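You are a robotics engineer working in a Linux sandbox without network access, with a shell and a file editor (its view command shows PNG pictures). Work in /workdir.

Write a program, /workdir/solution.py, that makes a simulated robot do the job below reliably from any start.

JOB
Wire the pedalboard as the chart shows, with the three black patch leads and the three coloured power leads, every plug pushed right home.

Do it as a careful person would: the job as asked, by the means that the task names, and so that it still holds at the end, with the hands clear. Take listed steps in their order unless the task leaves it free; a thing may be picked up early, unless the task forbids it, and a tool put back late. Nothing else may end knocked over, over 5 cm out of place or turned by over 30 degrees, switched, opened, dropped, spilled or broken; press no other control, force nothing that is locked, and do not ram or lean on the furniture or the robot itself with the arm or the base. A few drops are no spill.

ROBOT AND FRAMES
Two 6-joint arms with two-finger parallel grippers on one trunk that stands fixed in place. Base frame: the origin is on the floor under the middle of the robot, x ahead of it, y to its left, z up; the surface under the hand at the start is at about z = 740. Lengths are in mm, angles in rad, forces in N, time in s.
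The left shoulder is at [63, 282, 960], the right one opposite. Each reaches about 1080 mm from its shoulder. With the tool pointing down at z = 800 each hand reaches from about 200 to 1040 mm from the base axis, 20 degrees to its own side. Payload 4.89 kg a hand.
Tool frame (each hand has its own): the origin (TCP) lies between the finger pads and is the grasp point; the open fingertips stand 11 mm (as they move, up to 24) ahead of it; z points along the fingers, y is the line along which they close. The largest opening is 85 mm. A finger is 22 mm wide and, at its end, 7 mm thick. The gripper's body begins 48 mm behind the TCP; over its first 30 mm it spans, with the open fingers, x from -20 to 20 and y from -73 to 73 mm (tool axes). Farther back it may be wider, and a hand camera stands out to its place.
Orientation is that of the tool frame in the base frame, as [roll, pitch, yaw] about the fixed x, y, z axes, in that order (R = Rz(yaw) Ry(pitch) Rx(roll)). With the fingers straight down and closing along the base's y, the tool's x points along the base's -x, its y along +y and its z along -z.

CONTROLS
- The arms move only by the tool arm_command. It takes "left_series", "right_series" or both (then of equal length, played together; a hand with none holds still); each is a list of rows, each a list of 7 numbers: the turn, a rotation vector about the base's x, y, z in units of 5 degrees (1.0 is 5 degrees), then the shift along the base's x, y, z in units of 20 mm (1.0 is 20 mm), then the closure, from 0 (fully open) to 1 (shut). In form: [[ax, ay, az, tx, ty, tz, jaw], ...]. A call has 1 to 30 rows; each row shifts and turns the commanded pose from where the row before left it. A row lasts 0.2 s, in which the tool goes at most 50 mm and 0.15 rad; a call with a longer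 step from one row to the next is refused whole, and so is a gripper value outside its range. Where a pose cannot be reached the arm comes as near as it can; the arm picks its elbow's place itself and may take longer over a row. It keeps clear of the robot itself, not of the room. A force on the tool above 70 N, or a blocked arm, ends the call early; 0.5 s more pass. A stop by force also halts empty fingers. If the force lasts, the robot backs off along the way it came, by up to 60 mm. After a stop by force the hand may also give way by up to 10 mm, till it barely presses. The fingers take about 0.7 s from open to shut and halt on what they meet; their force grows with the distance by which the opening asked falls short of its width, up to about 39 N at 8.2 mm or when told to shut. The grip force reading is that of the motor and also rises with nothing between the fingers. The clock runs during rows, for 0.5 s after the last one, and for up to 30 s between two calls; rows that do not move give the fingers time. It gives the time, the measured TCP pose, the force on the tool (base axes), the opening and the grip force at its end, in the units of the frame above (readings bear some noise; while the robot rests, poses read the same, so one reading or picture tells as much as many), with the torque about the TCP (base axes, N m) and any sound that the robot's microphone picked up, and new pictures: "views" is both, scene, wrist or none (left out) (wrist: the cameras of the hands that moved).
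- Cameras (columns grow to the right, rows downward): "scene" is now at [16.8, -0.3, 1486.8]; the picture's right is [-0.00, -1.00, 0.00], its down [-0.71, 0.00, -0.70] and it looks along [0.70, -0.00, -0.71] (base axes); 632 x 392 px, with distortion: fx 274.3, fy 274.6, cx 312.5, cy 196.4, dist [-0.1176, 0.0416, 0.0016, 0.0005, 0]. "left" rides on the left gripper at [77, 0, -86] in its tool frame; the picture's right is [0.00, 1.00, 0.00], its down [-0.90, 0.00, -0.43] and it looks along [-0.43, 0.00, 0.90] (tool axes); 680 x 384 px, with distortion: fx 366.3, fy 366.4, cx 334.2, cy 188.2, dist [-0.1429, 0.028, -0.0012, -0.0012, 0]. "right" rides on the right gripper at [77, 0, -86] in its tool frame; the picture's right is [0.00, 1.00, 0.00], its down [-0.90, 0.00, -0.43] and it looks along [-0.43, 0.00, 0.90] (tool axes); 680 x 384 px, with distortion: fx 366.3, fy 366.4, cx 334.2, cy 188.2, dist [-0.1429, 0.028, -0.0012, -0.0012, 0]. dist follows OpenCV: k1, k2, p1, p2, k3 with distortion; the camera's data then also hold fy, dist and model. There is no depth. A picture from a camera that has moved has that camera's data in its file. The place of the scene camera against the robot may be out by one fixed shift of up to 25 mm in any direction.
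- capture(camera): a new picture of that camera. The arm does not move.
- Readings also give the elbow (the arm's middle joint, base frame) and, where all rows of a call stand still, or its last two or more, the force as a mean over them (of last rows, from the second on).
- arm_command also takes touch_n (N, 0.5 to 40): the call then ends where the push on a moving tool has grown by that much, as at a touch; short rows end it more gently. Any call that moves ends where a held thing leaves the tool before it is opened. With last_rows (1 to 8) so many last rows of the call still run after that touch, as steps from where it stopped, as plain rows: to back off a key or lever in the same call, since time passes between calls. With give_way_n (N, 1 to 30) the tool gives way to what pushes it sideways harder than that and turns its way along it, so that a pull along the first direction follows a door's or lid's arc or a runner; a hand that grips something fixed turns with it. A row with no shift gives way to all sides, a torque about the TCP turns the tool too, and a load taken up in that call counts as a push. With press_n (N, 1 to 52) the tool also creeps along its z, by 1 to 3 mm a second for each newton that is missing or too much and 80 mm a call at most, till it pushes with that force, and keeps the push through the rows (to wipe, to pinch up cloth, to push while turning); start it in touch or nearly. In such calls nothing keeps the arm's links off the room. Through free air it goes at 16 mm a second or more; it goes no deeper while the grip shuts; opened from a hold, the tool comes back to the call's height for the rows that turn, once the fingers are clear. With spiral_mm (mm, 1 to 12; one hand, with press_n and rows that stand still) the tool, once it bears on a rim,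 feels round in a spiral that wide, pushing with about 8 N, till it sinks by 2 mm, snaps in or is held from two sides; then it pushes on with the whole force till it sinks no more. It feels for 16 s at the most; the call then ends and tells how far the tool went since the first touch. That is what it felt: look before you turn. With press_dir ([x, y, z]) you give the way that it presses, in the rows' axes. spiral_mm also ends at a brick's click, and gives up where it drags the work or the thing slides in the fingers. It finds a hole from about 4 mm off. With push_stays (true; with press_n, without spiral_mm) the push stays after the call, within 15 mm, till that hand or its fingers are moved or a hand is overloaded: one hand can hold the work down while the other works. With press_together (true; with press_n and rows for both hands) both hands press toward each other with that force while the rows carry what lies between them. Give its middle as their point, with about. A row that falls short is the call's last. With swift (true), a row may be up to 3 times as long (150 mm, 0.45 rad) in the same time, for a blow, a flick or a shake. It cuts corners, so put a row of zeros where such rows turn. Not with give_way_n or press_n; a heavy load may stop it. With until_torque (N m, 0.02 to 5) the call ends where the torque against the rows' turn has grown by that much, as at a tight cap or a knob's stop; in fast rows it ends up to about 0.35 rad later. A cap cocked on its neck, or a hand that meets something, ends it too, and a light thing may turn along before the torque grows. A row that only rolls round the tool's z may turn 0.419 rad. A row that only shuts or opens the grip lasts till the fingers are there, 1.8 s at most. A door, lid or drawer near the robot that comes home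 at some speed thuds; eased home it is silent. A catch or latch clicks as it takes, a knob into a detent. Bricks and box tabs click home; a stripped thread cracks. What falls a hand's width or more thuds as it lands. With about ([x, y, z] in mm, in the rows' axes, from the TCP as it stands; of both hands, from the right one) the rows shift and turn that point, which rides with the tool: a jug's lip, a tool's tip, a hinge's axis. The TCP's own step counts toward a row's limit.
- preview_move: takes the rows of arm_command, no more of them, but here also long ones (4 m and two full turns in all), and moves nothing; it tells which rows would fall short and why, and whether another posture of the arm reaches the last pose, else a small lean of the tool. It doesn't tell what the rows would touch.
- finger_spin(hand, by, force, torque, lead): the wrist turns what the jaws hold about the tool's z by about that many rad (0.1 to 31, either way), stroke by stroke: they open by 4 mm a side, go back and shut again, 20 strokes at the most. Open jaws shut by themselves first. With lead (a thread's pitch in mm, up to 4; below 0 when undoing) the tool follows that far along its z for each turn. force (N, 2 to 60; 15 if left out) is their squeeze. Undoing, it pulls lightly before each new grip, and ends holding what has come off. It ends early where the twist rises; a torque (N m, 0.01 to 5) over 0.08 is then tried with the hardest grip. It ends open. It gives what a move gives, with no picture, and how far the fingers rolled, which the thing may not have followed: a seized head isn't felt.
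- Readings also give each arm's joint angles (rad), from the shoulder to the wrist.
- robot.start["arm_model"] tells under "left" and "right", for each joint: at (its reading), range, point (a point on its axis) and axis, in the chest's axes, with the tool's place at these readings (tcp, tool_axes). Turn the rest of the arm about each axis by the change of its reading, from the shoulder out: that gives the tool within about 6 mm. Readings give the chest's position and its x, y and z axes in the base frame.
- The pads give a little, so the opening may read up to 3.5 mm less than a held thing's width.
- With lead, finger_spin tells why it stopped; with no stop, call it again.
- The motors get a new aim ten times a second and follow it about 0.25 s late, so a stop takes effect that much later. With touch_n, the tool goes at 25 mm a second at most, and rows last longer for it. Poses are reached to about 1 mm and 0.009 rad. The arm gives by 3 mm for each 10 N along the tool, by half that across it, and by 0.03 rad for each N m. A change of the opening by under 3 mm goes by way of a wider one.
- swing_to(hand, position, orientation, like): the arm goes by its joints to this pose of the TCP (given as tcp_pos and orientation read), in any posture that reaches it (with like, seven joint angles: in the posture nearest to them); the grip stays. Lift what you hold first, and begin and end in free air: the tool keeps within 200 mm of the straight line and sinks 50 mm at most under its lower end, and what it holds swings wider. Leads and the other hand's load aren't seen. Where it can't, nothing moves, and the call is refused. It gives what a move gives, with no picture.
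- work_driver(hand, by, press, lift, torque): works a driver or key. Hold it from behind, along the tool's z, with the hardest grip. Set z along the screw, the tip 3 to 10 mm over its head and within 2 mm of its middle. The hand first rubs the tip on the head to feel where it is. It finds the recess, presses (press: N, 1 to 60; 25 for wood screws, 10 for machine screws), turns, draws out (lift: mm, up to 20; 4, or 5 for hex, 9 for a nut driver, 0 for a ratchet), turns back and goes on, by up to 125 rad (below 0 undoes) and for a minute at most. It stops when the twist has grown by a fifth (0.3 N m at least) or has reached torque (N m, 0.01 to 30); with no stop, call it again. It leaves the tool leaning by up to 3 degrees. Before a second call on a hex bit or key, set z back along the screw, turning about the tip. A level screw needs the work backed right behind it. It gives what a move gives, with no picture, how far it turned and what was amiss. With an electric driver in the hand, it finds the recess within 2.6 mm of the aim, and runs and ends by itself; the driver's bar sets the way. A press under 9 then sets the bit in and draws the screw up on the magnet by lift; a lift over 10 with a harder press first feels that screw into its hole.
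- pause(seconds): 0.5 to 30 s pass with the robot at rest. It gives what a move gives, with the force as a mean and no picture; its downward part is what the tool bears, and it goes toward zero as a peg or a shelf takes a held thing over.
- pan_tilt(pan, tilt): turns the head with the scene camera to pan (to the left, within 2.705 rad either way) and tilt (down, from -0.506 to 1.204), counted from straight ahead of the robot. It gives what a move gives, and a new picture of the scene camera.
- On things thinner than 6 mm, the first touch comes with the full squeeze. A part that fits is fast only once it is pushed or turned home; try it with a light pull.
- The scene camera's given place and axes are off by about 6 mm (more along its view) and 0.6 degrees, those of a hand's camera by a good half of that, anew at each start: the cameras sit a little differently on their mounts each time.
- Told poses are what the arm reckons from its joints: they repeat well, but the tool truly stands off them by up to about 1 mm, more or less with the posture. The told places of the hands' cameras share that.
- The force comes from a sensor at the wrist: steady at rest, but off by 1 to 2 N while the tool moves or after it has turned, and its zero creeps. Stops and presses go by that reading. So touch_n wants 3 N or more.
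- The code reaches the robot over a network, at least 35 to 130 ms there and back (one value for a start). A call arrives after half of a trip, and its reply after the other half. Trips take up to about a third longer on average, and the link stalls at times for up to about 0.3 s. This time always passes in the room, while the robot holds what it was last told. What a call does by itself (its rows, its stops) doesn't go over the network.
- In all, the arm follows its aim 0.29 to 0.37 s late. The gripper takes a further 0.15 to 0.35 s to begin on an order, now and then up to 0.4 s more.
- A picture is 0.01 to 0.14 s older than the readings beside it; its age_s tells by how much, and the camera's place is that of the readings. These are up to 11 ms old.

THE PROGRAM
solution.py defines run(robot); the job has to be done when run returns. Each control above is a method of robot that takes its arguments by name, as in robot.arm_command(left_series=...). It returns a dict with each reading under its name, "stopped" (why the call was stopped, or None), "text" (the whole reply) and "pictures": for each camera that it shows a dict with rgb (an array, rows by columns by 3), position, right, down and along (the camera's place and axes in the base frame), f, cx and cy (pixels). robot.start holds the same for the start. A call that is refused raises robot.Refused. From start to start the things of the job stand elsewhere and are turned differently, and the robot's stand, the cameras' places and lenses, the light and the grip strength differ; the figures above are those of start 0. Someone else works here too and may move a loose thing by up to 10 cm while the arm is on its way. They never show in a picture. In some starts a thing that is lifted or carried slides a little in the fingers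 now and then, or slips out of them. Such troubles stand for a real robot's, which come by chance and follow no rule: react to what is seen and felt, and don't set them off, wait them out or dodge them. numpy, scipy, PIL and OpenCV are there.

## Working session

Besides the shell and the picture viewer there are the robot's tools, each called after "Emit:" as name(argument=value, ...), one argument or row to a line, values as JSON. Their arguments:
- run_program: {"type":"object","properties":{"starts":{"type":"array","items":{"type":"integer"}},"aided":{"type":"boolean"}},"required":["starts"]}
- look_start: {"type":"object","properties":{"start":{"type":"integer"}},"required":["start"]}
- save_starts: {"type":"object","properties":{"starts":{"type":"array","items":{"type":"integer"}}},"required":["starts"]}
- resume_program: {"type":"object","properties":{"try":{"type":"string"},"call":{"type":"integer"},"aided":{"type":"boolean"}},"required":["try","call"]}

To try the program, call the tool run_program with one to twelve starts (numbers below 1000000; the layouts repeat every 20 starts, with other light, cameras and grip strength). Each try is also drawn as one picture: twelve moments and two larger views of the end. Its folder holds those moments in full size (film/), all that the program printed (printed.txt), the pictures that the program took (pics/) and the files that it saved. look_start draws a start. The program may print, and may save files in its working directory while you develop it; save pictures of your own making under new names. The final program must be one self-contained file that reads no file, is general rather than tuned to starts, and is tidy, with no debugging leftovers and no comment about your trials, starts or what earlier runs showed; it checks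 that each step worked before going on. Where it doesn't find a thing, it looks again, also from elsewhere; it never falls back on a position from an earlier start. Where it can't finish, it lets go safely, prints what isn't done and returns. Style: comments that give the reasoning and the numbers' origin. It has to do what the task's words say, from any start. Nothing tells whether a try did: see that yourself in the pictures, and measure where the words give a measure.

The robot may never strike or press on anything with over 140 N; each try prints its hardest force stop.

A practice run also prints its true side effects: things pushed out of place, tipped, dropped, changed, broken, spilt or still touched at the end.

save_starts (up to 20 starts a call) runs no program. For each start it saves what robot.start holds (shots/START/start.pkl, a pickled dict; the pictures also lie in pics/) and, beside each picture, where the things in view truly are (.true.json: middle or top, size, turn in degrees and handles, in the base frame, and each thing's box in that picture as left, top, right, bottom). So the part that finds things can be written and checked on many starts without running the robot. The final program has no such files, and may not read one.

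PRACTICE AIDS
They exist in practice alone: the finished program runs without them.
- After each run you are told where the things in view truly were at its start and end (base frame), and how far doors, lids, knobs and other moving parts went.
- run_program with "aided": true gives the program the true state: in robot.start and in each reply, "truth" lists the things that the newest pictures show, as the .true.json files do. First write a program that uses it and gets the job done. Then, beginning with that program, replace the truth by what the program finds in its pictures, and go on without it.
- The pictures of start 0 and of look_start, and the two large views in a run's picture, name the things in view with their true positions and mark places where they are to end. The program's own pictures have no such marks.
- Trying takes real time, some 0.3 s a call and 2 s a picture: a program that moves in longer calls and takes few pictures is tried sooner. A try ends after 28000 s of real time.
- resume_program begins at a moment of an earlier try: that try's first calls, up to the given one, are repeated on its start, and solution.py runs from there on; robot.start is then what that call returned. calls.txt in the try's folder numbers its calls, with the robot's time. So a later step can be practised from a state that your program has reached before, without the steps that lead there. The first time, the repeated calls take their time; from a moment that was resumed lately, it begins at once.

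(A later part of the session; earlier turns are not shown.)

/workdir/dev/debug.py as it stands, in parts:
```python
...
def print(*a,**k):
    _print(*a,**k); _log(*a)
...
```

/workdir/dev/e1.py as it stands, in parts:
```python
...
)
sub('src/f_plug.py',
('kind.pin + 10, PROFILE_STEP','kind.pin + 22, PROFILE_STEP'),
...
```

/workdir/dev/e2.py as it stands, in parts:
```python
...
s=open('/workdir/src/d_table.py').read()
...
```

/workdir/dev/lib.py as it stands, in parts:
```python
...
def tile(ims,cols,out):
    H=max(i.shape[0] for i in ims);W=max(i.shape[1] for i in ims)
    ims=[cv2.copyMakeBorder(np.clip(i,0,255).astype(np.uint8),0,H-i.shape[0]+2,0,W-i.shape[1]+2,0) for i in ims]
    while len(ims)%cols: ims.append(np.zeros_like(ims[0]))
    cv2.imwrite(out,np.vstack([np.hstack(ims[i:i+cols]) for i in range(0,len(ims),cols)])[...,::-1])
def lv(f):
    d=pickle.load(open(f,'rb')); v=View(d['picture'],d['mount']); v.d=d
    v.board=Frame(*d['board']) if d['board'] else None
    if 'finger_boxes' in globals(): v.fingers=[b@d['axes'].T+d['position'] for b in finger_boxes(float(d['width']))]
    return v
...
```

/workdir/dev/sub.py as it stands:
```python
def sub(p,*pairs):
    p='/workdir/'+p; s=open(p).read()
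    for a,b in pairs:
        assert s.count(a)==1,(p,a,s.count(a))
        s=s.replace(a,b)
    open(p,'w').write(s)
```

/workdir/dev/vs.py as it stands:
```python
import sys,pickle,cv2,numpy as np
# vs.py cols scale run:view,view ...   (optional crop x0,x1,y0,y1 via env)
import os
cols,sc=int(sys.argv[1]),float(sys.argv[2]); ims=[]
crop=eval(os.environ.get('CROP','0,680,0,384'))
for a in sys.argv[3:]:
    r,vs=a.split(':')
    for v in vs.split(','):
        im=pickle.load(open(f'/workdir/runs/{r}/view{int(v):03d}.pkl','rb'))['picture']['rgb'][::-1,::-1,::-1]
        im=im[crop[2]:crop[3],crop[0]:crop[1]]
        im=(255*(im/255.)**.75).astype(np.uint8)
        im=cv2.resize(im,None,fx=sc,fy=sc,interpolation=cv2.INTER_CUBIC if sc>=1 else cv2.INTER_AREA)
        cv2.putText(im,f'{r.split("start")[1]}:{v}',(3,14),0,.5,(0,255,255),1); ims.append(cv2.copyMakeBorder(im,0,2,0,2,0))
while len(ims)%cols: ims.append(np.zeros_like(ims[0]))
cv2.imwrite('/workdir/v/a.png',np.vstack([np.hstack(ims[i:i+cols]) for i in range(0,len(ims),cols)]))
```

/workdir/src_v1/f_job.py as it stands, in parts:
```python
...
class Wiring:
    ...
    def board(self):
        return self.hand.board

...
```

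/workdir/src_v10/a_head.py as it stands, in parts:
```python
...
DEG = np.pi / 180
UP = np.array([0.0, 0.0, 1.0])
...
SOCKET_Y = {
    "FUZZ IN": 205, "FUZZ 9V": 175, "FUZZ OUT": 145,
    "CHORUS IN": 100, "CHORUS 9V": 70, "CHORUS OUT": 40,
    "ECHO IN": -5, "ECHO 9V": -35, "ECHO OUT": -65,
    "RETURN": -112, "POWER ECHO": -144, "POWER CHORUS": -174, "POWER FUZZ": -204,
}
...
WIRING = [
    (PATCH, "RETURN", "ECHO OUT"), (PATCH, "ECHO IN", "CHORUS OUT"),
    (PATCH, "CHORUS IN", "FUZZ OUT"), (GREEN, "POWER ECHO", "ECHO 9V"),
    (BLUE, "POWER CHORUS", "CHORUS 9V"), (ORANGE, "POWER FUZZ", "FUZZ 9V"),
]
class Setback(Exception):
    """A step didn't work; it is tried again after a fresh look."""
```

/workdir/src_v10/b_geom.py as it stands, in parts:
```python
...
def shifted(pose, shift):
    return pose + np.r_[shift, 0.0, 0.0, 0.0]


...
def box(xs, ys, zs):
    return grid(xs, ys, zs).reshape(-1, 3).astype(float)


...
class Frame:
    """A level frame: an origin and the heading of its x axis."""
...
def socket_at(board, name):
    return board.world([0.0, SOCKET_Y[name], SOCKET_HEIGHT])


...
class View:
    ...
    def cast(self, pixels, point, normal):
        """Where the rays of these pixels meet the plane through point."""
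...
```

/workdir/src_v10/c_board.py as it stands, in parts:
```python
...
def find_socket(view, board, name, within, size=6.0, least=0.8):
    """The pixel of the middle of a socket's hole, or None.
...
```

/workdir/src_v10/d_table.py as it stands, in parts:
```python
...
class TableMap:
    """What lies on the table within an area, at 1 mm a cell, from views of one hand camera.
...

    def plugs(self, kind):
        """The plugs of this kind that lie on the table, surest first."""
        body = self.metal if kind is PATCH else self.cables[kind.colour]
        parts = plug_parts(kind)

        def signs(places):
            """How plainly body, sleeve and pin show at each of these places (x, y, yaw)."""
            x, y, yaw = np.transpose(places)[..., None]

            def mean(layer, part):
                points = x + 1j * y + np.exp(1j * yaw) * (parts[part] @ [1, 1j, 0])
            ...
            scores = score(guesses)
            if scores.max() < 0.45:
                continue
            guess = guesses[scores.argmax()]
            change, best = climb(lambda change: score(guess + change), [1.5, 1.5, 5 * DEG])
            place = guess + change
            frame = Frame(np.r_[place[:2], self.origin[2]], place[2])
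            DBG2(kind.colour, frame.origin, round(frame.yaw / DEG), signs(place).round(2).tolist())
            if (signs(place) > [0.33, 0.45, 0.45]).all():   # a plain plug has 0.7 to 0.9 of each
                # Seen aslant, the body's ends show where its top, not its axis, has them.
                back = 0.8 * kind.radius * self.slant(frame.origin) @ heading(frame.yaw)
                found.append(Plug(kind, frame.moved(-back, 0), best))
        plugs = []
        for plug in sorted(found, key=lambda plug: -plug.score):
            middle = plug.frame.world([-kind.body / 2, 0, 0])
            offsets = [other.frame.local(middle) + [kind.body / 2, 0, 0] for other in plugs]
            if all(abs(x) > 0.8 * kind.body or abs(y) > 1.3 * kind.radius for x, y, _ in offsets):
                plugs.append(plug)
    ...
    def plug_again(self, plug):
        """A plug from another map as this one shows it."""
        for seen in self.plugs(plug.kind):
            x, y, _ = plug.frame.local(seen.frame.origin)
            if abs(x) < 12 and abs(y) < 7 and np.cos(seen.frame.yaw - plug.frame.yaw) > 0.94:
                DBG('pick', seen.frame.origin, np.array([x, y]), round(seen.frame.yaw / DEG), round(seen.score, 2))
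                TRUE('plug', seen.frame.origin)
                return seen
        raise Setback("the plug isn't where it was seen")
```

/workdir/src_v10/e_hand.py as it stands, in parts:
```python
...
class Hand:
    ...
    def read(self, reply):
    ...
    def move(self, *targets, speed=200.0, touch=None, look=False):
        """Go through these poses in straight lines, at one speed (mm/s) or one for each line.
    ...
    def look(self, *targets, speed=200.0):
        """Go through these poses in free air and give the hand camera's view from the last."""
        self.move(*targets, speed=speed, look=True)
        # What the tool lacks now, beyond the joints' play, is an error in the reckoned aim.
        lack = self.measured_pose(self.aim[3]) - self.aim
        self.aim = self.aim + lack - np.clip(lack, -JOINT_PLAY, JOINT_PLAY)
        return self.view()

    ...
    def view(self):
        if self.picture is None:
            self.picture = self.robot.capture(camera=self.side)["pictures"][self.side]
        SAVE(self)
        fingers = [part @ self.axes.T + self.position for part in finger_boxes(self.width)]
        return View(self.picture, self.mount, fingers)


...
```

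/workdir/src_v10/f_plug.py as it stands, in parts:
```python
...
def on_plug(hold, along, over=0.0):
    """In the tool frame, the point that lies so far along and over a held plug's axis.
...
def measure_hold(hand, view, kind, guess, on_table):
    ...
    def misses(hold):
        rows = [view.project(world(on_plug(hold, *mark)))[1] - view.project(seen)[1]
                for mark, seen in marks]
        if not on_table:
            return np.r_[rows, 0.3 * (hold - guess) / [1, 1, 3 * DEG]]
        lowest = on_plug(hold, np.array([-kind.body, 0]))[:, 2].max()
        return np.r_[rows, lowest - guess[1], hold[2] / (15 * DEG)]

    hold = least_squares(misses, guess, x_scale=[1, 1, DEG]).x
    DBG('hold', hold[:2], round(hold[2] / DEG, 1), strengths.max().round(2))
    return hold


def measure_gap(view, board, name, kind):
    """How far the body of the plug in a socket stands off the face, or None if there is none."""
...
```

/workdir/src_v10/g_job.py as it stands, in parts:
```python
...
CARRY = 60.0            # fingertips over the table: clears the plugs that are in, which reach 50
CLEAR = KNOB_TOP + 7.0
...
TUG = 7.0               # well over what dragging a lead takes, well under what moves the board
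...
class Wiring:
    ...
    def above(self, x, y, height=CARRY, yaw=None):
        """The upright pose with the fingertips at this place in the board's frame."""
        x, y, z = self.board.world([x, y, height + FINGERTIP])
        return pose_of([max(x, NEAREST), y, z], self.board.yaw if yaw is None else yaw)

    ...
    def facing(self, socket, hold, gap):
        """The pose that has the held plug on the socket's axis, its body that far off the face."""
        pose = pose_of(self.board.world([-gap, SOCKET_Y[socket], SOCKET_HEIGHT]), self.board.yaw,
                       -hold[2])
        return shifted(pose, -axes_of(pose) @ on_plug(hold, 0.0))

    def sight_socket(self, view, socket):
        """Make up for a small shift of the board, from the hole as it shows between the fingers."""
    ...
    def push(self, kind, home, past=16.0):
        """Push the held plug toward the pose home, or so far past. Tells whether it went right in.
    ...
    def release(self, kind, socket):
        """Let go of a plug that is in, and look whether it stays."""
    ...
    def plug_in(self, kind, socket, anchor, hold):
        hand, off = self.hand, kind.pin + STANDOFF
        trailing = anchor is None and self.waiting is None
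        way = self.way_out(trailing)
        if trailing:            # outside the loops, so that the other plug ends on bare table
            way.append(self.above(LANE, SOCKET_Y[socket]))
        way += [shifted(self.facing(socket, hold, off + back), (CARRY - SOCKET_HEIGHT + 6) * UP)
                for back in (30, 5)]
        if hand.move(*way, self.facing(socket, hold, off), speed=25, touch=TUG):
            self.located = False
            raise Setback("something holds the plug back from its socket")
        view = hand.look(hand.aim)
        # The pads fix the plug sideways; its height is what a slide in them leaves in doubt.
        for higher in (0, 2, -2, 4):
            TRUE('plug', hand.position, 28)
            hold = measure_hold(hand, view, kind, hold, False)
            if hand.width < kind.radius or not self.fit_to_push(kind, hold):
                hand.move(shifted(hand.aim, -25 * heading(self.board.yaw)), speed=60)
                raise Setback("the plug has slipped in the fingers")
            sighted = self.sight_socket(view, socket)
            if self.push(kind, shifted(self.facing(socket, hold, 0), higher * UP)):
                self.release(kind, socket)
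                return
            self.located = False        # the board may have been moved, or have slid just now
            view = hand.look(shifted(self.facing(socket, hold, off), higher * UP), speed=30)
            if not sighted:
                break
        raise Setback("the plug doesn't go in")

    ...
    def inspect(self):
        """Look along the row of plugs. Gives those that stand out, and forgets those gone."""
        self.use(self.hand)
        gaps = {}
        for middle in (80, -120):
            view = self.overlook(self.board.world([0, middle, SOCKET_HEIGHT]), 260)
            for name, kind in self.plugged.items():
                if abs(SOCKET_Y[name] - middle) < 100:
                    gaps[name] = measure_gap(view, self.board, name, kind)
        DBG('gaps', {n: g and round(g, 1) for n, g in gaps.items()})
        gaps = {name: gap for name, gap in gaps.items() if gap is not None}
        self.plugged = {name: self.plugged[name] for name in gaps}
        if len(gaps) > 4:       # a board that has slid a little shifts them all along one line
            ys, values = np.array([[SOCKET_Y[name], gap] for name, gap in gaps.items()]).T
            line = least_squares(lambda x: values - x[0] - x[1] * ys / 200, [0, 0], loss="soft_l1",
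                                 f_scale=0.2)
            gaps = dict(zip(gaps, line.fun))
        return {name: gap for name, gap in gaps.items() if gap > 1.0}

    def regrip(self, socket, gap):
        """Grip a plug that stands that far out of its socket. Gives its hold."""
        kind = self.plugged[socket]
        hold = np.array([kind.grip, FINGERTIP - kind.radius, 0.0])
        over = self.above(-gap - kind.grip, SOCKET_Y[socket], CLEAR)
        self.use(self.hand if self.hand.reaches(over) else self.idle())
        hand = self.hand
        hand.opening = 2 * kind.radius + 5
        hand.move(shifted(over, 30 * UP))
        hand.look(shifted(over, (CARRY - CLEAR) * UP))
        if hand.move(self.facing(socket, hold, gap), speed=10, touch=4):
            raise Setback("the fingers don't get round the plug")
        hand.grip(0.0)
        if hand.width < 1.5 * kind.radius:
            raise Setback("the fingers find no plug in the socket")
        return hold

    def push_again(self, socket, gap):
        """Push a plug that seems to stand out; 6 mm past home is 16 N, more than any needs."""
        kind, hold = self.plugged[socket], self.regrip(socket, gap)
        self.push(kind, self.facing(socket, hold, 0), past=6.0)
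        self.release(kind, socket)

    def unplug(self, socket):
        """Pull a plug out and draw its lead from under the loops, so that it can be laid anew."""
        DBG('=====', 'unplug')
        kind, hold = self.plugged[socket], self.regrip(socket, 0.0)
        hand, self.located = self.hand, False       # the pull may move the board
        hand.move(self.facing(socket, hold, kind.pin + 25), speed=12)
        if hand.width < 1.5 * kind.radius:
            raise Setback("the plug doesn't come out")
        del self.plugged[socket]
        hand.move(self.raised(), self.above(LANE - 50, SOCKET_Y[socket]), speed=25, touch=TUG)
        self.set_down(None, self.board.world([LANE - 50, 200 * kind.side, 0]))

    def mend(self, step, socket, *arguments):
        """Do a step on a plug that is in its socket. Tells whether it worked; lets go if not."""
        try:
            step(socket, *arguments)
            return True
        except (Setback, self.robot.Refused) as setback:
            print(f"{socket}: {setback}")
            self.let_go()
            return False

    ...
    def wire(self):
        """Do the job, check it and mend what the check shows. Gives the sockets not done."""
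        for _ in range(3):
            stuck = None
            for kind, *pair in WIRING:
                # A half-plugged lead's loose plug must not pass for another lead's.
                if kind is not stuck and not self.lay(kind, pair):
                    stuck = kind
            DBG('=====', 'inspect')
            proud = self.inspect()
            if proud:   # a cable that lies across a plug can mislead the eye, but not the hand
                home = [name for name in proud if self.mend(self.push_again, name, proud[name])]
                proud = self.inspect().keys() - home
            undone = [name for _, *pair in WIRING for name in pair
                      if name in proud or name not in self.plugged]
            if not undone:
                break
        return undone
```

View /workdir/v/a.png

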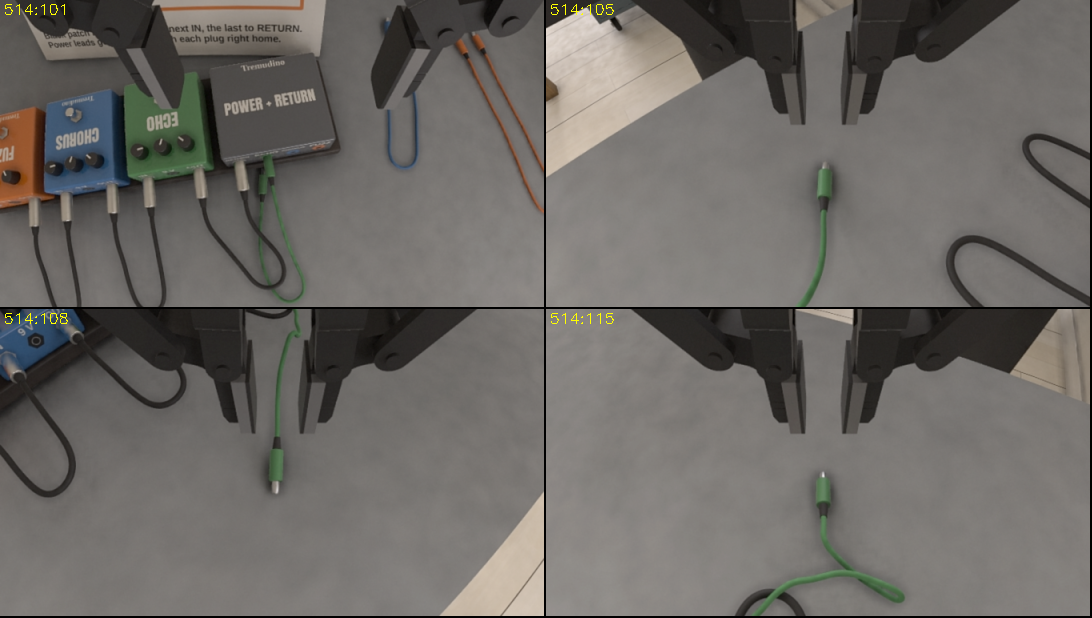

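```bash
cd /workdir && cat dev/lib.py | head -40; sed -n '/def plugs/,/return plugs/p' src/d_table.py | grep -n DBG; python3 - <<'E'
import glob,re
out=[]
for f in sorted(glob.glob('runs/0*_start*/log.txt')):
    if int(f[5:8])<19: continue
    L=open(f).read().split('\n'); vs=[]
    for i,l in enumerate(L):
        if "the plug isn't where" in l:
            v=[x for x in L[:i] if '# view' in x][-1].split()[-1]; vs.append(v)
    if vs: out.append(f[5:-8]+':'+','.join(vs))
print(*out)
E
```

```text
import glob,json,pickle,os,sys
_s=''.join(open(f).read() for f in sorted(glob.glob('/workdir/src/[a-y]_*.py')))
def DBG(*a): print(*a)
def SAVE(*a): pass
JOB=TRUE=SAVE
def DBG2(*a): pass
open('/tmp/_lib.py','w').write(_s)
exec(compile(_s,'/tmp/_lib.py','exec'))
np.set_printoptions(precision=2,suppress=True,linewidth=160)
def load(f):
    d=json.load(open(f[:-4]+'.json')); d={k:(np.array(v) if isinstance(v,list) else v) for k,v in d.items()}
    d['rgb']=cv2.imread(f)[...,::-1].copy(); return d
def tile(ims,cols,out):
    H=max(i.shape[0] for i in ims);W=max(i.shape[1] for i in ims)
    ims=[cv2.copyMakeBorder(np.clip(i,0,255).astype(np.uint8),0,H-i.shape[0]+2,0,W-i.shape[1]+2,0) for i in ims]
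    while len(ims)%cols: ims.append(np.zeros_like(ims[0]))
    cv2.imwrite(out,np.vstack([np.hstack(ims[i:i+cols]) for i in range(0,len(ims),cols)])[...,::-1])
def lv(f):
    d=pickle.load(open(f,'rb')); v=View(d['picture'],d['mount']); v.d=d
    v.board=Frame(*d['board']) if d['board'] else None
    if 'finger_boxes' in globals(): v.fingers=[b@d['axes'].T+d['position'] for b in finger_boxes(float(d['width']))]
    return v
def show(m,plugs=(),lines=(),sc=1.):
    im=(m.ratio*110*(.5+.5*m.seen[...,None])).clip(0,255).astype(np.uint8)
    im=cv2.resize(im,None,fx=sc,fy=sc,interpolation=cv2.INTER_AREA if sc<1 else cv2.INTER_CUBIC)
    px=lambda P:((((P-m.origin)[...,1::-1]+.5)*sc-.5)*16).round().astype(np.int32)
    for p in plugs:
        k=p.kind; r=k.radius+1
        cv2.polylines(im,[px(p.frame.world([[k.pin,0,0],[0,r,0],[-k.body,r,0],[-k.body,-r,0],[0,-r,0]]))],True,(255,0,255),1,cv2.LINE_AA,4)
    for l in lines: cv2.polylines(im,[px(l)],False,(255,255,0),1,cv2.LINE_AA,4)
    return im[::-1,::-1].copy()
import re
def held_views(run):
    """(socket, kind, [view numbers: lift, standoff, pressed, released], [truth lines])"""
    L=open(f'/workdir/runs/{run}/log.txt').read().split('=====')[1:]
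    for part in L:
        name=part.split('\n')[0].strip()
        if '# hole' not in part: continue
        kind=[k for k,a,b in WIRING if name in (a,b)][0]
        v=int(re.findall(r'# view (\d+)',part.split('# hole')[0])[-1])
41:            DBG2(kind.colour, frame.origin, round(frame.yaw / DEG), signs(place).round(2).tolist())
019_start61:86 019_start67:221,230 020_start80:128 020_start86:97,106,113,121,188,194,218,221,224,227,244,255 020_start88:114,123,155 023_start101:112 023_start103:175,181,184,298,359,365,372 023_start107:54 023_start113:161,184 034_start209:29,51 043_start514:105,115,126 043_start518:37
```

```bash
cd /workdir && cat > dev/again.py <<'E'
import sys; sys.path.insert(0,'dev')
import lib; from lib import *
ims=[]
for a in sys.argv[1:]:
    r,vs=a.split(':'); L=open(f'runs/{r}/log.txt').read()
    for n in vs.split(','):
        v=lv(f'runs/{r}/view{int(n):03d}.pkl')
        name=re.findall(r'===== (.*)',L.split(f'# view {n}\n')[0])[-1]
        kind=[k for k,*p in WIRING if name in p][0]
        c=v.d['position']+v.d['axes']@[12,0,CLEAR]
        m=TableMap([v],c+box([-90,90],[-90,90],[0]),740,[])
        S=[]; lib.DBG2=lambda col,o,y,s:S.append((s,y)) if np.linalg.norm((o-c)[:2])<35 else None
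        P=m.plugs(kind)
        print(r[4:],n,kind.colour,sorted(S,key=lambda s:-s[0][0]-.15*s[0][1]-.15*s[0][2])[:1],[((p.frame.origin-c)[:2].round(),round(p.score,2)) for p in P])
        im=(255*(v.rgb[::-1,::-1][110:330,240:450]/255.)**.75).astype(np.uint8).copy(); cv2.putText(im,f'{r[9:]}:{n}',(2,14),0,.5,(255,255,0),1); ims.append(im)
tile(ims,6,'v/a.png')
E
python3 dev/again.py 019_start61:86 019_start67:221,230 020_start80:128 020_start88:114,123,155 023_start101:112 023_start103:175,181,184,298,359,365,372 023_start107:54 023_start113:161,184 034_start209:29,51 043_start514:105,115,126 043_start518:37 | sed 's/np.float64//g; s/array//g'
```

```text
start61 86 blue [([0.79, 0.74, 0.36], -90)] []
start67 221 orange [([0.76, 0.82, 0.23], 135)] []
start67 230 orange [([0.8, 0.81, 0.25], 112)] [(([ 41., -28.]), (0.6))]
start80 128 orange [([0.63, 0.98, 0.33], 129)] []
start88 114 orange [([0.79, 0.79, 0.04], -42)] []
start88 123 orange [([0.82, 0.95, 0.24], -46)] []
start88 155 orange [([0.76, 0.84, 0.01], -92)] []
start101 112 orange [] []
start103 175 green [([0.72, 0.44, 0.86], 138)] []
start103 181 green [([0.73, 0.38, 0.86], 150)] []
start103 184 green [([0.73, 0.43, 0.89], 151)] []
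start103 298 green [([0.72, 0.97, 0.07], -49)] [(([-11.,  16.]), (0.56))]
start103 359 green [([0.8, 0.87, 0.38], -10)] []
start103 365 green [([0.79, 0.93, 0.11], 17)] []
start103 372 green [([0.82, 0.95, 0.22], 15)] []
start107 54 black [([0.49, 1.0, 0.37], 71)] [(([ 67., -70.]), (0.62))]
start113 161 green [([0.74, 0.78, 0.32], 144)] []
start113 184 green [([0.78, 0.81, 0.08], 134)] []
start209 29 black [([0.73, 0.98, 0.12], 21)] []
start209 51 black [([0.3, 0.99, 0.55], 69)] []
start514 105 green [([0.77, 0.89, 0.23], 142)] []
start514 115 green [([0.73, 0.71, 0.22], -157)] []
start514 126 green [([0.59, 0.78, 0.0], -98)] []
start518 37 black [([0.5, 1.0, 0.36], 5)] []
```

View /workdir/v/a.png

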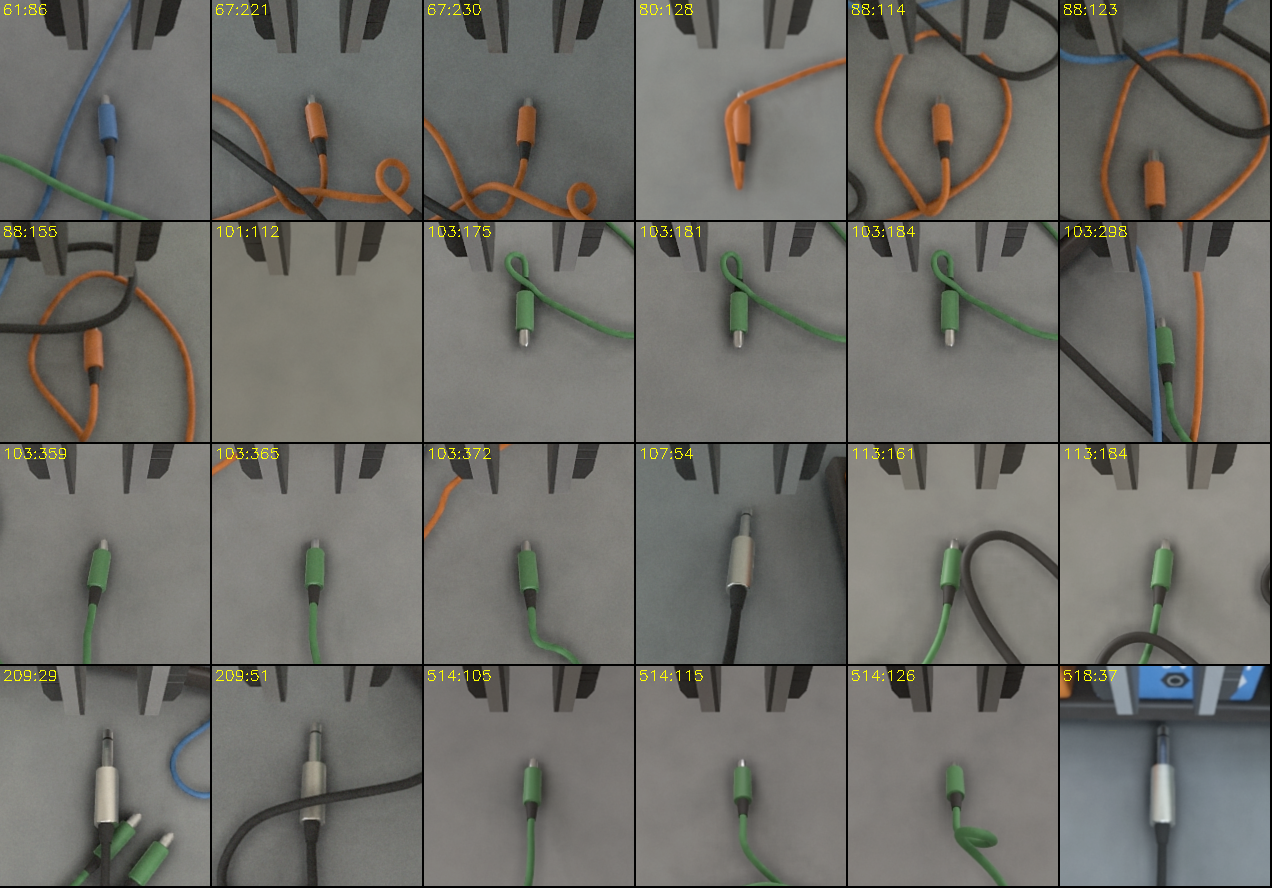

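```bash
cd /workdir && sed -n '/def inspect/,/def lay(/p' src/g_job.py | grep -n "DBG\|TRUE"; cat dev/rs.py dev/main_rs.py dev/main_pa.py
```

```text
10:        DBG('gaps', {n: g and round(g, 1) for n, g in gaps.items()})
45:        DBG('=====', 'unplug')
# rs.py run call [code]: debug build that resumes with the state of that moment
import sys,re,glob,pickle,subprocess
run,call=sys.argv[1],int(sys.argv[2]); code=sys.argv[3] if len(sys.argv)>3 else 'pass'
L=open(f'/workdir/runs/{run}/log.txt').read().split(f'\n> {call+1} ')[0]
done=[p.split('\n')[0].strip() for p in L.split('=====')[1:] if re.search(r'# gap -?\d',p)]
M={}
for f in sorted(glob.glob(f'/workdir/runs/{run}/view*.pkl')):
    d=pickle.load(open(f,'rb'))
    if d['call']>call: break
    M[d['side']]=d['mount'].tolist(); side=d['side']; B=d['board']
m=open('/workdir/src/z_run.py').read().replace('    JOB(job)\n',f'''    JOB(job)
    job.plugged={{n:k for k,*p in WIRING for n in p if n in {done}}}
    for s,m in {M}.items():
        h=getattr(job,s); h.mount=np.array(m); h.calibrated=any(m)
    job.hand=job.{side}; job.board=Frame(np.array({B[0].tolist()}),{float(B[1])}); job.located=True; job.table_z={float(B[0][2])}
    {code}
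''')
open('/workdir/dev/main_rs.py','w').write(m); print(done,side)
subprocess.run(['/workdir/dev/mk.sh','dev/main_rs.py'])


def run(robot):
    job = Wiring(robot)
    JOB(job)
    job.plugged={n:k for k,*p in WIRING for n in p if n in ['RETURN', 'ECHO OUT', 'ECHO IN', 'CHORUS OUT', 'CHORUS IN', 'FUZZ OUT', 'POWER ECHO', 'POWER ECHO', 'POWER CHORUS', 'CHORUS 9V', 'POWER FUZZ', 'FUZZ 9V', 'ECHO 9V']}
    for s,m in {'left': [2.5241077746901595, -2.900235067903697, -3.2601216725471116, 0.007487751089267852, -0.003263759084550795, 0.003058537152881929], 'right': [-1.8543888245413114, 2.469809065515871, 4.90741240978047, -0.003010332931947357, 0.0009020233980174277, -0.0028723445163763785]}.items():
        h=getattr(job,s); h.mount=np.array(m); h.calibrated=any(m)
    job.hand=job.right; job.board=Frame(np.array([811.3497938025918, 24.048582558650686, 739.8]),-0.0492946399909392); job.located=True; job.table_z=739.8
    h=job.hand; job.let_go(); h.view(); job.park(); return
    try:
        undone = job.wire()
    except (Setback, robot.Refused) as setback:
        print(f"Can't go on: {setback}")
        undone = [name for _, *pair in WIRING for name in pair if name not in job.plugged]
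        undone.append("the last check")
    with suppress(Setback, robot.Refused):
        job.let_go()
        job.park()
    print("Not done: " + ", ".join(undone) if undone else "All twelve plugs are home.")


def run(robot):
    job = Wiring(robot)
    JOB(job)
    job.plugged = {name: kind for kind, *pair in WIRING for name in pair}
    job.right.calibrated = True
    job.right.mount = np.array(MOUNT[:3] + [m * DEG for m in MOUNT[3:]])
    job.table_z = 740.2
    print(job.inspect())
    for name in ("ECHO IN", "CHORUS 9V", "POWER CHORUS"):
        DBG('=====', name)
        try:
            job.push_again(name, 1.5)
        except Setback as s:
            print(s); job.let_go()
    print(job.inspect())
    job.park()
MOUNT=[1.6,-.7,0,.3,.4,-.1]
```

```bash
cd /workdir && python3 - <<'E'
import glob,re,numpy as np
H=[];K=[]
for f in sorted(glob.glob('runs/0*_start*/log.txt')):
    if int(f[5:8]) not in (23,24,31,43): continue
    L=open(f).read()
    for m in re.finditer(r'# hole \[(.*?)\]',L): H.append((np.hypot(*map(float,m[1].split()[:2])).round(1),f[5:-8]))
    for m in re.finditer(r'# push \S+ (\S+) .*\n> .*\n> .*\n> .*\n   # view \d+\n   # gap',L): K.append((float(m[1]),f[5:-8]))
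print(len(H),np.percentile([h[0] for h in H],[50,90,99]),[(float(a),b) for a,b in sorted(H)[-6:]])
print(len(K),np.percentile([h[0] for h in K],[0,1,10,50,90,99,100]),sorted(K)[:5])
E
grep -c "# hole None" runs/0{23,24,31,43}_*/log.txt | grep -v ":0"; sed -n '/def sight_socket/,/def push(/p;/def release/,/def plug_in/p' src/g_job.py
```

```text
496 [0.3  0.8  2.02] [(2.0, '043_start503'), (2.4, '023_start114'), (2.5, '024_start127'), (2.7, '024_start127'), (2.9, '023_start104'), (3.0, '024_start127')]
513 [-2.   -1.7  -1.1  -0.4   0.28  0.7   7.2 ] [(-2.0, '023_start114'), (-1.9, '023_start114'), (-1.7, '023_start114'), (-1.7, '024_start102'), (-1.7, '043_start511')]
runs/023_start103/log.txt:1
runs/023_start114/log.txt:1
runs/024_start105/log.txt:4
runs/031_start313/log.txt:6
runs/043_start504/log.txt:1
runs/043_start514/log.txt:1
    def sight_socket(self, view, socket):
        """Make up for a small shift of the board, from the hole as it shows between the fingers."""
        pixel = find_socket(view, self.board, socket, 7, size=5.0, least=0.7)
        if pixel is not None:
            expected = socket_at(self.board, socket)
            shift = view.cast([pixel], expected, UP)[0] - expected
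            self.board = Frame(self.board.origin + shift, self.board.yaw)
        DBG('hole', None if pixel is None else shift[:2])
        return pixel is not None

    def push(self, kind, home, past=16.0):
    def release(self, kind, socket):
        """Let go of a plug that is in, and look whether it stays."""
        hand = self.hand
        hand.move(hand.measured_pose(hand.aim[3]), speed=40)    # else the bent arm springs forward
        hand.grip(2 * kind.radius + 5)                          # any wider meets the next plugs
        gap = measure_gap(hand.look(self.raised(CLEAR), speed=100), self.board, socket, kind)
        DBG('gap', gap)
        TRUE('plug', socket_at(self.board, socket), 22)
        if gap is None:
            self.plugged.pop(socket, None)
            self.located = False
            raise Setback("the plug didn't stay in its socket")
        self.plugged[socket] = kind

    def plug_in(self, kind, socket, anchor, hold):
```

```bash
cd /workdir && python3 - <<'E'
import sys; sys.path.insert(0,'dev')
from sub import sub
sub('src/d_table.py',
('''    def plugs(self, kind):
        """The plugs of this kind that lie on the table, surest first."""
''','''    def plugs(self, kind, least=(0.33, 0.45, 0.45)):
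        """The plugs of this kind that lie on the table, surest first.

        least is how plainly body, sleeve and pin must show; a plain plug has 0.7 to 0.9 of each.
        """
'''),
('''            if (signs(place) > [0.33, 0.45, 0.45]).all():   # a plain plug has 0.7 to 0.9 of each
''','''            if (signs(place) > least).all():
'''),
('''        for seen in self.plugs(plug.kind):
''','''        # From some sides a pin is as grey as the table; here the place vouches for the match.
        for seen in self.plugs(plug.kind, (0.33, 0.3, -1.0)):
'''))
sub('src/g_job.py',
('''    def sight_socket(self, view, socket):
        """Make up for a small shift of the board, from the hole as it shows between the fingers."""
        pixel = find_socket(view, self.board, socket, 7, size=5.0, least=0.7)
        if pixel is not None:
            expected = socket_at(self.board, socket)
            shift = view.cast([pixel], expected, UP)[0] - expected
            self.board = Frame(self.board.origin + shift, self.board.yaw)
        DBG('hole', None if pixel is None else shift[:2])
        return pixel is not None
''','''    def follow(self, socket, place):
        """Make up for a small shift of the board, from the place where a socket is seen or felt."""
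        shift = (place - socket_at(self.board, socket)) * [1, 1, 0]
        DBG('hole', shift[:2])
        self.board = Frame(self.board.origin + shift, self.board.yaw)
        if np.linalg.norm(shift) > 3.5:     # more than either is off: it may have turned as well
            self.located = False
'''),
('''            sighted = self.sight_socket(view, socket)
            if self.push(kind, shifted(self.facing(socket, hold, 0), higher * UP)):
                self.release(kind, socket)
''','''            hole = find_socket(view, self.board, socket, 7, size=5.0, least=0.7)
            if hole is not None:
                self.follow(socket, view.cast([hole], socket_at(self.board, socket), UP)[0])
            if self.push(kind, shifted(self.facing(socket, hold, 0), higher * UP)):
                if hole is None:
                    DBG('felt')
                    self.follow(socket, hand.position + hand.axes @ on_plug(hold, 0.0))
                self.release(kind, socket)
'''),
('''            if not sighted:
''','''            if hole is None:
'''),
('''        return {name: gap for name, gap in gaps.items() if gap > 1.0}

    def regrip(self, socket, gap):
        """Grip a plug that stands that far out of its socket. Gives its hold."""
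''','''        return [name for name, gap in gaps.items() if gap > 1.0]

    def regrip(self, socket):
        """Grip a plug that is in its socket. Gives its hold."""
'''),
('''        over = self.above(-gap - kind.grip, SOCKET_Y[socket], CLEAR)
''','''        over = self.above(-kind.grip, SOCKET_Y[socket], CLEAR)
'''),
('''        hand.move(shifted(over, 30 * UP))
        hand.look(shifted(over, (CARRY - CLEAR) * UP))
        if hand.move(self.facing(socket, hold, gap), speed=10, touch=4):
            raise''','''        gap = measure_gap(hand.look(shifted(over, 30 * UP), over), self.board, socket, kind)
        DBG('regrip gap', gap)
        pose = self.facing(socket, hold, gap or 0.0)
        if hand.move(shifted(pose, 40 * UP), pose, speed=10, touch=4):
            self.located = False
            raise'''),
('''    def push_again(self, socket, gap):''','''    def push_again(self, socket):'''),
('''self.regrip(socket, gap)''','''self.regrip(socket)'''),
('''self.regrip(socket, 0.0)''','''self.regrip(socket)'''),
('''    def mend(self, step, socket, *arguments):''','''    def mend(self, step, socket):'''),
('''            step(socket, *arguments)''','''            step(socket)'''),
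('''                home = [name for name in proud if self.mend(self.push_again, name, proud[name])]
                proud = self.inspect().keys() - home
''','''                home = [name for name in proud if self.mend(self.push_again, name)]
                proud = [name for name in self.inspect() if name not in home]
'''))
sub('src/f_plug.py',
('''    hold = least_squares(misses, guess, x_scale=[1, 1, DEG]).x
''','''    hold = least_squares(misses, guess, x_scale=[1, 1, DEG]).x
'''))
E
tail -22 src/f_plug.py | head -10; grep -n "hand.move(\|hand.look(" src/g_job.py | grep -v touch | cut -c1-140
```

```text
    def misses(hold):
        rows = [view.project(world(on_plug(hold, *mark)))[1] - view.project(seen)[1]
                for mark, seen in marks]
        if not on_table:
            return np.r_[rows, 0.3 * (hold - guess) / [1, 1, 3 * DEG]]
        lowest = on_plug(hold, np.array([-kind.body, 0]))[:, 2].max()
        return np.r_[rows, lowest - guess[1], hold[2] / (15 * DEG)]

    hold = least_squares(misses, guess, x_scale=[1, 1, DEG]).x
    DBG('hold', hold[:2], round(hold[2] / DEG, 1), strengths.max().round(2))
49:        self.hand.move(self.raised(CLEAR), PARKED[self.hand.side])
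78:        board = find_board(hand.look(viewing_pose(rough.world([110, 70, 60]), 400, rough.yaw,
95:            pictures.append(hand.look(pose).picture)
107:        hand.move(self.above(*spot, CLEAR), self.above(*spot, 25))
111:        hand.move(self.raised(130))
122:            hand.move(self.raised(CLEAR))
124:        return hand.look(pose)
287:        view = hand.look(over if hand.reaches(over) else hover, hover)
295:        hand.move(shifted(pose, -CARRY * down), shifted(pose, -22 * down), speed=100)
380:        hand.move(*(shifted(hand.aim, min(0, rest - height) * UP) for rest in (15, 1.5)),
396:            hand.move(shifted(hand.aim, 30 * pull / max(np.linalg.norm(pull), 1)), speed=25,
462:        hand.move(shifted(home, depth * inward), speed=40)
469:            blocked = hand.move(shifted(home, stop * inward), speed=12,
484:        hand.move(hand.measured_pose(hand.aim[3]), speed=40)    # else the bent arm springs forward
486:        gap = measure_gap(hand.look(self.raised(CLEAR), speed=100), self.board, socket, kind)
506:        view = hand.look(hand.aim)
512:                hand.move(shifted(hand.aim, -25 * heading(self.board.yaw)), speed=60)
524:            view = hand.look(shifted(self.facing(socket, hold, off), higher * UP), speed=30)
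625:        gap = measure_gap(hand.look(shifted(over, 30 * UP), over), self.board, socket, kind)
647:        hand.move(self.facing(socket, hold, kind.pin + 25), speed=12)
```

```bash
cd /workdir && python3 - <<'E'
import sys; sys.path.insert(0,'dev')
from sub import sub
sub('src/g_job.py',
('''        hand.move(shifted(pose, -CARRY * down), shifted(pose, -22 * down), speed=100)
''','''        if hand.move(shifted(pose, -CARRY * down), shifted(pose, -22 * down), speed=25, touch=TUG):
            self.located = False
            raise Setback("something stands in the hand's way")
'''))
E
python3 dev/rs.py 043_start514 346 "job.mend(job.unplug,'POWER ECHO'); job.lay(GREEN,['POWER ECHO','ECHO 9V']); [print(n, job.mend(job.push_again,n)) for n in ('ECHO 9V','ECHO IN','FUZZ OUT')]; print(job.inspect()); job.park(); return"
```

```text
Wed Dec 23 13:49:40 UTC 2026
['RETURN', 'ECHO OUT', 'ECHO IN', 'CHORUS OUT', 'CHORUS IN', 'FUZZ OUT', 'POWER ECHO'] right
```

Emit:
resume_program(
  try="043_start514",
  call=358,
  aided=true,
)

```text
start 514: the program ran to its end; ended at 1678 s after 262 calls; force stops 1, the hardest at 70 N; side effects: none; picture: runs/044_start514/film.png
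truly, at the start (base frame, mm): black patch lead middle [757.0, 258.0, 744.0]; patch plug middle [850.0, 270.0, 746.0], turned -93.0 degrees; patch plug middle [848.0, 236.0, 746.0], turned -93.0 degrees; black patch lead middle [850.0, 381.0, 744.0]; patch plug middle [944.0, 377.0, 746.0], turned -115.0 degrees; patch plug middle [930.0, 346.0, 746.0], turned -115.0 degrees; black patch lead middle [716.0, 378.0, 744.0]; patch plug middle [794.0, 431.0, 746.0], turned -66.0 degrees; patch plug middle [807.0, 400.0, 746.0], turned -66.0 degrees; green power lead middle [704.0, -318.0, 743.0]; green power plug middle [793.0, -307.0, 745.0], turned -94.0 degrees; green power plug middle [791.0, -341.0, 745.0], turned -94.0 degrees; blue power lead middle [900.0, -372.0, 742.0]; blue power plug middle [1019.0, -365.0, 745.0], turned -95.0 degrees; blue power plug middle [1016.0, -399.0, 745.0], turned -95.0 degrees; orange power lead middle [861.0, -543.0, 742.0]
truly, at the end (base frame, mm): black patch lead middle [663.0, 58.0, 775.0]; patch plug middle [750.0, 96.0, 783.0], turned -81.0 degrees; patch plug middle [757.0, 52.0, 783.0], turned -81.0 degrees; black patch lead middle [707.0, -138.0, 768.0]; patch plug middle [782.0, -111.0, 783.0], turned -81.0 degrees; patch plug middle [790.0, -157.0, 783.0], turned -82.0 degrees; black patch lead middle [679.0, -46.0, 775.0]; patch plug middle [766.0, -7.0, 783.0], turned -81.0 degrees; patch plug middle [774.0, -52.0, 783.0], turned -81.0 degrees; green power lead middle [718.0, -153.0, 763.0]; green power plug middle [790.0, -190.0, 783.0], turned 99.0 degrees; green power plug middle [773.0, -83.0, 783.0], turned -80.0 degrees; blue power lead middle [900.0, -372.0, 742.0]; blue power plug middle [1019.0,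 -365.0, 745.0], turned -95.0 degrees; blue power plug middle [1016.0, -399.0, 745.0], turned -95.0 degrees; orange power lead middle [861.0, -543.0, 742.0]
POWER ECHO: the fingers don't get round the plug
ECHO 9V: something keeps the fingers from closing round the plug
ECHO 9V: something keeps the fingers from closing round the plug
ECHO 9V: something keeps the fingers from closing round the plug
POWER ECHO: the fingers shut on nothing
POWER ECHO: the fingers shut on nothing
POWER ECHO: the fingers shut on nothing
POWER ECHO: the fingers shut on nothing
ECHO 9V True
ECHO IN True
FUZZ OUT True
[]
```

```bash
cd /workdir; cp final_v10.py solution.py; grep -c "passed its limit" runs/044_start514/log.txt; sed -n 344,350p runs/043_start514/calls.txt | tr '\n' ';'; echo; grep -v "# edge\|# true\|# view" runs/044_start514/log.txt | head -14 | sed "s/ r=[0-9]*//; s/{'stops so far.*//" | cut -c1-170; echo ...; grep -n "=====\|^[A-Z]\|regrip\|# gaps\|# draw\|# hole\|# felt" runs/044_start514/log.txt | cut -c1-200
```

```text
0
344 945.0 s arm_command;345 946.5 s arm_command;346 951.0 s arm_command;347 953.9 s arm_command;348 955.2 s arm_command;349 957.1 s arm_command;350 959.2 s arm_command;
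   # ===== unplug
> 1 t=985.3 arm r n=17  p=[797.6, -190.6, 855.8] F=[-1.3, 3.7, 0.8] w=14.8 g=0.0  
   # regrip gap None
> 2 t=989.4 arm r n=28 {'touch_n': 4.0} p=[797.4, -190.8, 828.2] F=[-0.5, 0.1, 0.0] w=14.8 g=0.0 stopped in row 17 (right hand): the force on the tool changed by as much 
POWER ECHO: the fingers don't get round the plug
> 3 t=991.3 arm r n=6 {'touch_n': 7.0} p=[797.5, -190.8, 856.1] F=[0.4, 0.1, -0.1] w=14.8 g=0.0  
   # ===== ECHO 9V
> 4 t=995.0 arm r n=15  p=[449.8, -400.1, 1199.3] F=[1.0, 0.1, -0.2] w=14.8 g=0.1  
> 5 t=996.1 pan r n=0 {'pan': -0.094, 'tilt': 0.768} p=[450.1, -399.9, 1199.6] F=[0.6, 0.4, 0.3] w=14.8 g=0.1  
   # board [(1.05, array([789., -36., 740.])), (1.05, array([789., -36., 740.])), (1.05, array([788., -36., 740.])), (0.93, array([1237.,  -41.,  740.]))]
> 6 t=1000.2 arm r n=15  p=[704.8, 21.9, 1025.6] F=[1.0, -0.2, 0.6] w=20.0 g=0.0  
   # board [(1.27, array([779., -45., 740.]))]
> 7 t=1002.4 arm r n=6  p=[697.9, 86.9, 860.5] F=[1.7, -0.6, 0.3] w=20.0 g=0.1  
   # sockets [4.] 1.0 0.11 [778.9 -45.4 740. ] 8.98 [ 0.6 -1.1 -6.6] [ 0.3  0.1 -0. ]
...
1:   # ===== unplug
4:   # regrip gap None
6:POWER ECHO: the fingers don't get round the plug
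8:   # ===== ECHO 9V
72:ECHO 9V: something keeps the fingers from closing round the plug
80:   # draw CABLE 40.0 14
108:ECHO 9V: something keeps the fingers from closing round the plug
125:ECHO 9V: something keeps the fingers from closing round the plug
133:   # draw CABLE 36.0 2
146:   # ===== unplug
149:   # regrip gap 1.799999999999855
162:   # ===== POWER ECHO
190:POWER ECHO: the fingers shut on nothing
231:POWER ECHO: the fingers shut on nothing
240:   # draw PIN 0.0 109
249:POWER ECHO: the fingers shut on nothing
258:   # draw CABLE 12.0 68
288:   # draw CABLE 12.0 64
296:POWER ECHO: the fingers shut on nothing
309:   # draw CABLE 44.0 16
339:   # draw PIN 0.0 158
378:   # hole [-0.  -0.2]
394:   # ===== ECHO 9V
421:   # hole [ 0.3 -0.2]
439:   # regrip gap -0.10000000000017195
457:ECHO 9V True
460:   # regrip gap -0.5999999999981469
478:ECHO IN True
481:   # regrip gap -0.4999999999981526
499:FUZZ OUT True
504:   # gaps {'ECHO IN': -0.5, 'CHORUS OUT': -0.4, 'CHORUS IN': -0.5, 'FUZZ OUT': -0.5, 'RETURN': -0.1, 'ECHO OUT': -0.1, 'POWER ECHO': -0.1, 'ECHO 9V': -0.0}
```

```bash
cd /workdir; cmp solution.py final_v10.py && echo same; grep -B12 "shut on nothing" runs/044_start514/log.txt | grep -v "# edge" | sed "s/ t=[0-9.]* r=[0-9]* arm//; s/{'stops so far.*//; s/touch_n.: //; s/ g=[0-9.]*//" | cut -c1-135
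```

```text
same
   # view 34
> 100 r n=5  p=[969.2, -387.0, 955.6] F=[-0.7, 2.8, 0.3] w=85.2  
   # view 35
   # option [-138.3 -135.6] -117 0.72 98 0 wind 3
> 101 r n=17  p=[664.5, -197.7, 855.6] F=[0.7, -0.7, -0.7] w=16.8  
   # view 36
   # pick [ 663.1 -199.5  745. ] [-1.4 -1.1] -111 1.06
   # true [([667.0, -190.0, 745.0], 69.0, 90)]
> 102 r n=15 {'7.0} p=[668.5, -185.5, 786.0] F=[-0.6, 0.0, -0.1] w=16.8  
> 103 r n=16 {'4.0} p=[669.1, -185.1, 782.3] F=[0.3, -0.2, 1.8] w=17.2 stopped in row 4 (right hand): the force on the tool changed by 
> 104 r n=1  p=[669.0, -185.1, 781.4] F=[0.4, 0.2, 0.2] w=0.0  
   # pinch 17.399999999999977 0.0 [ 0.3 -0.  17.4]
POWER ECHO: the fingers shut on nothing
--
   # view 41
> 123 r n=6  p=[695.8, -95.3, 998.9] F=[0.9, -1.9, -1.0] w=84.8  
   # view 42
   # option [-126.1 -134. ] -128 1.01 13 0 wind 214
> 124 r n=19  p=[676.8, -194.8, 856.0] F=[2.9, -6.0, -1.4] w=16.4  
   # view 43
   # pick [ 674.7 -196.8  745. ] [-0.3 -1.1] -119 1.12
   # true [([681.0, -188.0, 745.0], 61.0, 90)]
> 125 r n=15 {'7.0} p=[682.0, -183.5, 786.3] F=[0.7, 0.5, 0.3] w=16.4  
> 126 r n=16 {'4.0} p=[683.2, -182.8, 775.0] F=[1.0, 0.3, 2.1] w=16.4 stopped in row 9 (right hand): the force on the tool changed by a
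> 127 r n=1  p=[682.6, -183.0, 775.5] F=[1.6, 0.1, 1.2] w=0.0  
   # pinch 11.5 0.0 [ 0.4  0.2 11.5]
POWER ECHO: the fingers shut on nothing
--
   # view 45
   # option [-127.9 -127. ] -135 1.08 210 0 wind 229
   # option [-127.9 -127. ] -135 1.08 210 0 wind 229
   # draw PIN 0.0 109
> 132 r n=10  p=[670.2, -193.9, 855.8] F=[-2.9, 5.4, 2.1] w=20.0  
   # view 46
   # pick [ 672.6 -191.7  745. ] [0.5 0.4] -125 0.85
   # true [([679.0, -183.0, 745.0], 54.0, 90)]
> 133 r n=15 {'7.0} p=[663.5, -203.7, 785.9] F=[0.1, 0.3, -0.2] w=12.0  
> 134 r n=16 {'4.0} p=[664.3, -203.7, 773.2] F=[0.9, 0.2, 1.8] w=12.0 stopped in row 10 (right hand): the force on the tool changed by 
> 135 r n=1  p=[663.5, -203.9, 773.3] F=[-0.5, -0.6, 0.9] w=0.0  
   # pinch 9.299999999999955 0.0 [-0.5  0.   9.3]
POWER ECHO: the fingers shut on nothing
--
> 154 r n=6  p=[688.0, -45.9, 999.7] F=[0.8, -2.4, -0.9] w=85.2  
   # view 54
   # option [-121.9 -141.7] -135 1.01 172 0 wind 219
   # option [-121.9 -141.7] -135 1.01 172 0 wind 219
   # draw CABLE 12.0 64
> 155 r n=10  p=[714.3, -158.0, 856.4] F=[0.0, 0.0, 0.0] w=19.6  
   # view 55
   # cable 12.0 [ 708.1 -167.7  745. ] [0.9 0.2] 0.54
> 156 r n=16 {'7.0} p=[700.1, -163.7, 786.3] F=[-0.3, 0.1, 0.8] w=9.6  
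> 157 r n=16 {'4.0} p=[702.7, -165.2, 768.4] F=[-0.6, 0.4, 1.2] w=9.2 stopped in row 14 (right hand): the force on the tool changed by 
> 158 r n=1  p=[702.8, -165.2, 767.7] F=[-0.6, 0.1, 0.7] w=0.0  
   # pinch 3.8849066939102386 0.0 [-0.4 -0.1  3.9]
POWER ECHO: the fingers shut on nothing
```

```bash
cd /workdir && CROP=170,510,60,384 python3 dev/vs.py 4 0.9 044_start514:36,43,46,55; sed -n 146,162p runs/044_start514/log.txt | sed "s/ t=[0-9.]* r=[0-9]* arm//; s/{'stops so far.*//; s/touch_n.: //; s/ g=[0-9.]*//" | cut -c1-110
```

```text
   # ===== unplug
> 80 r n=7  p=[786.2, -190.2, 855.8] F=[-0.4, 0.8, 0.0] w=14.8  
   # view 29
   # regrip gap 1.799999999999855
> 81 r n=28 {'4.0} p=[785.0, -190.2, 801.7] F=[0.4, -0.2, 0.4] w=14.8  
> 82 r n=1  p=[785.0, -190.2, 801.6] F=[0.2, -0.4, 0.2] w=10.0  
> 83 r n=14  p=[752.0, -195.7, 801.7] F=[0.2, -0.5, -0.1] w=10.0  {'heard': 'pop', 'stops so far': '1, the har
> 84 r n=30 {'7.0} p=[628.9, -215.4, 823.4] F=[1.6, 0.2, 0.0] w=10.0  
> 85 r n=13 {'7.0} p=[564.9, -225.2, 823.3] F=[0.0, 0.5, 0.1] w=10.0  
> 86 r n=8 {'7.0} p=[578.7, -257.6, 823.5] F=[-0.2, -0.9, -0.3] w=10.0  
> 87 r n=7 {'7.0} p=[592.5, -289.5, 823.9] F=[0.5, -0.4, 0.0] w=10.0  
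> 88 r n=7 {'7.0} p=[606.4, -321.3, 823.8] F=[0.3, -0.8, 0.3] w=10.0  
> 89 r n=3 {'7.0} p=[612.3, -334.8, 823.5] F=[0.0, -0.3, -0.6] w=10.0  
> 90 r n=16 {'4.0} p=[612.4, -335.0, 765.0] F=[-0.1, -0.2, 0.8] w=10.0  
> 91 r n=1  p=[612.3, -335.0, 764.9] F=[0.0, 0.2, 0.4] w=35.2  
> 92 r n=19 {'7.0} p=[612.3, -334.8, 855.3] F=[-0.2, 0.4, -0.6] w=35.2  
   # ===== POWER ECHO
```

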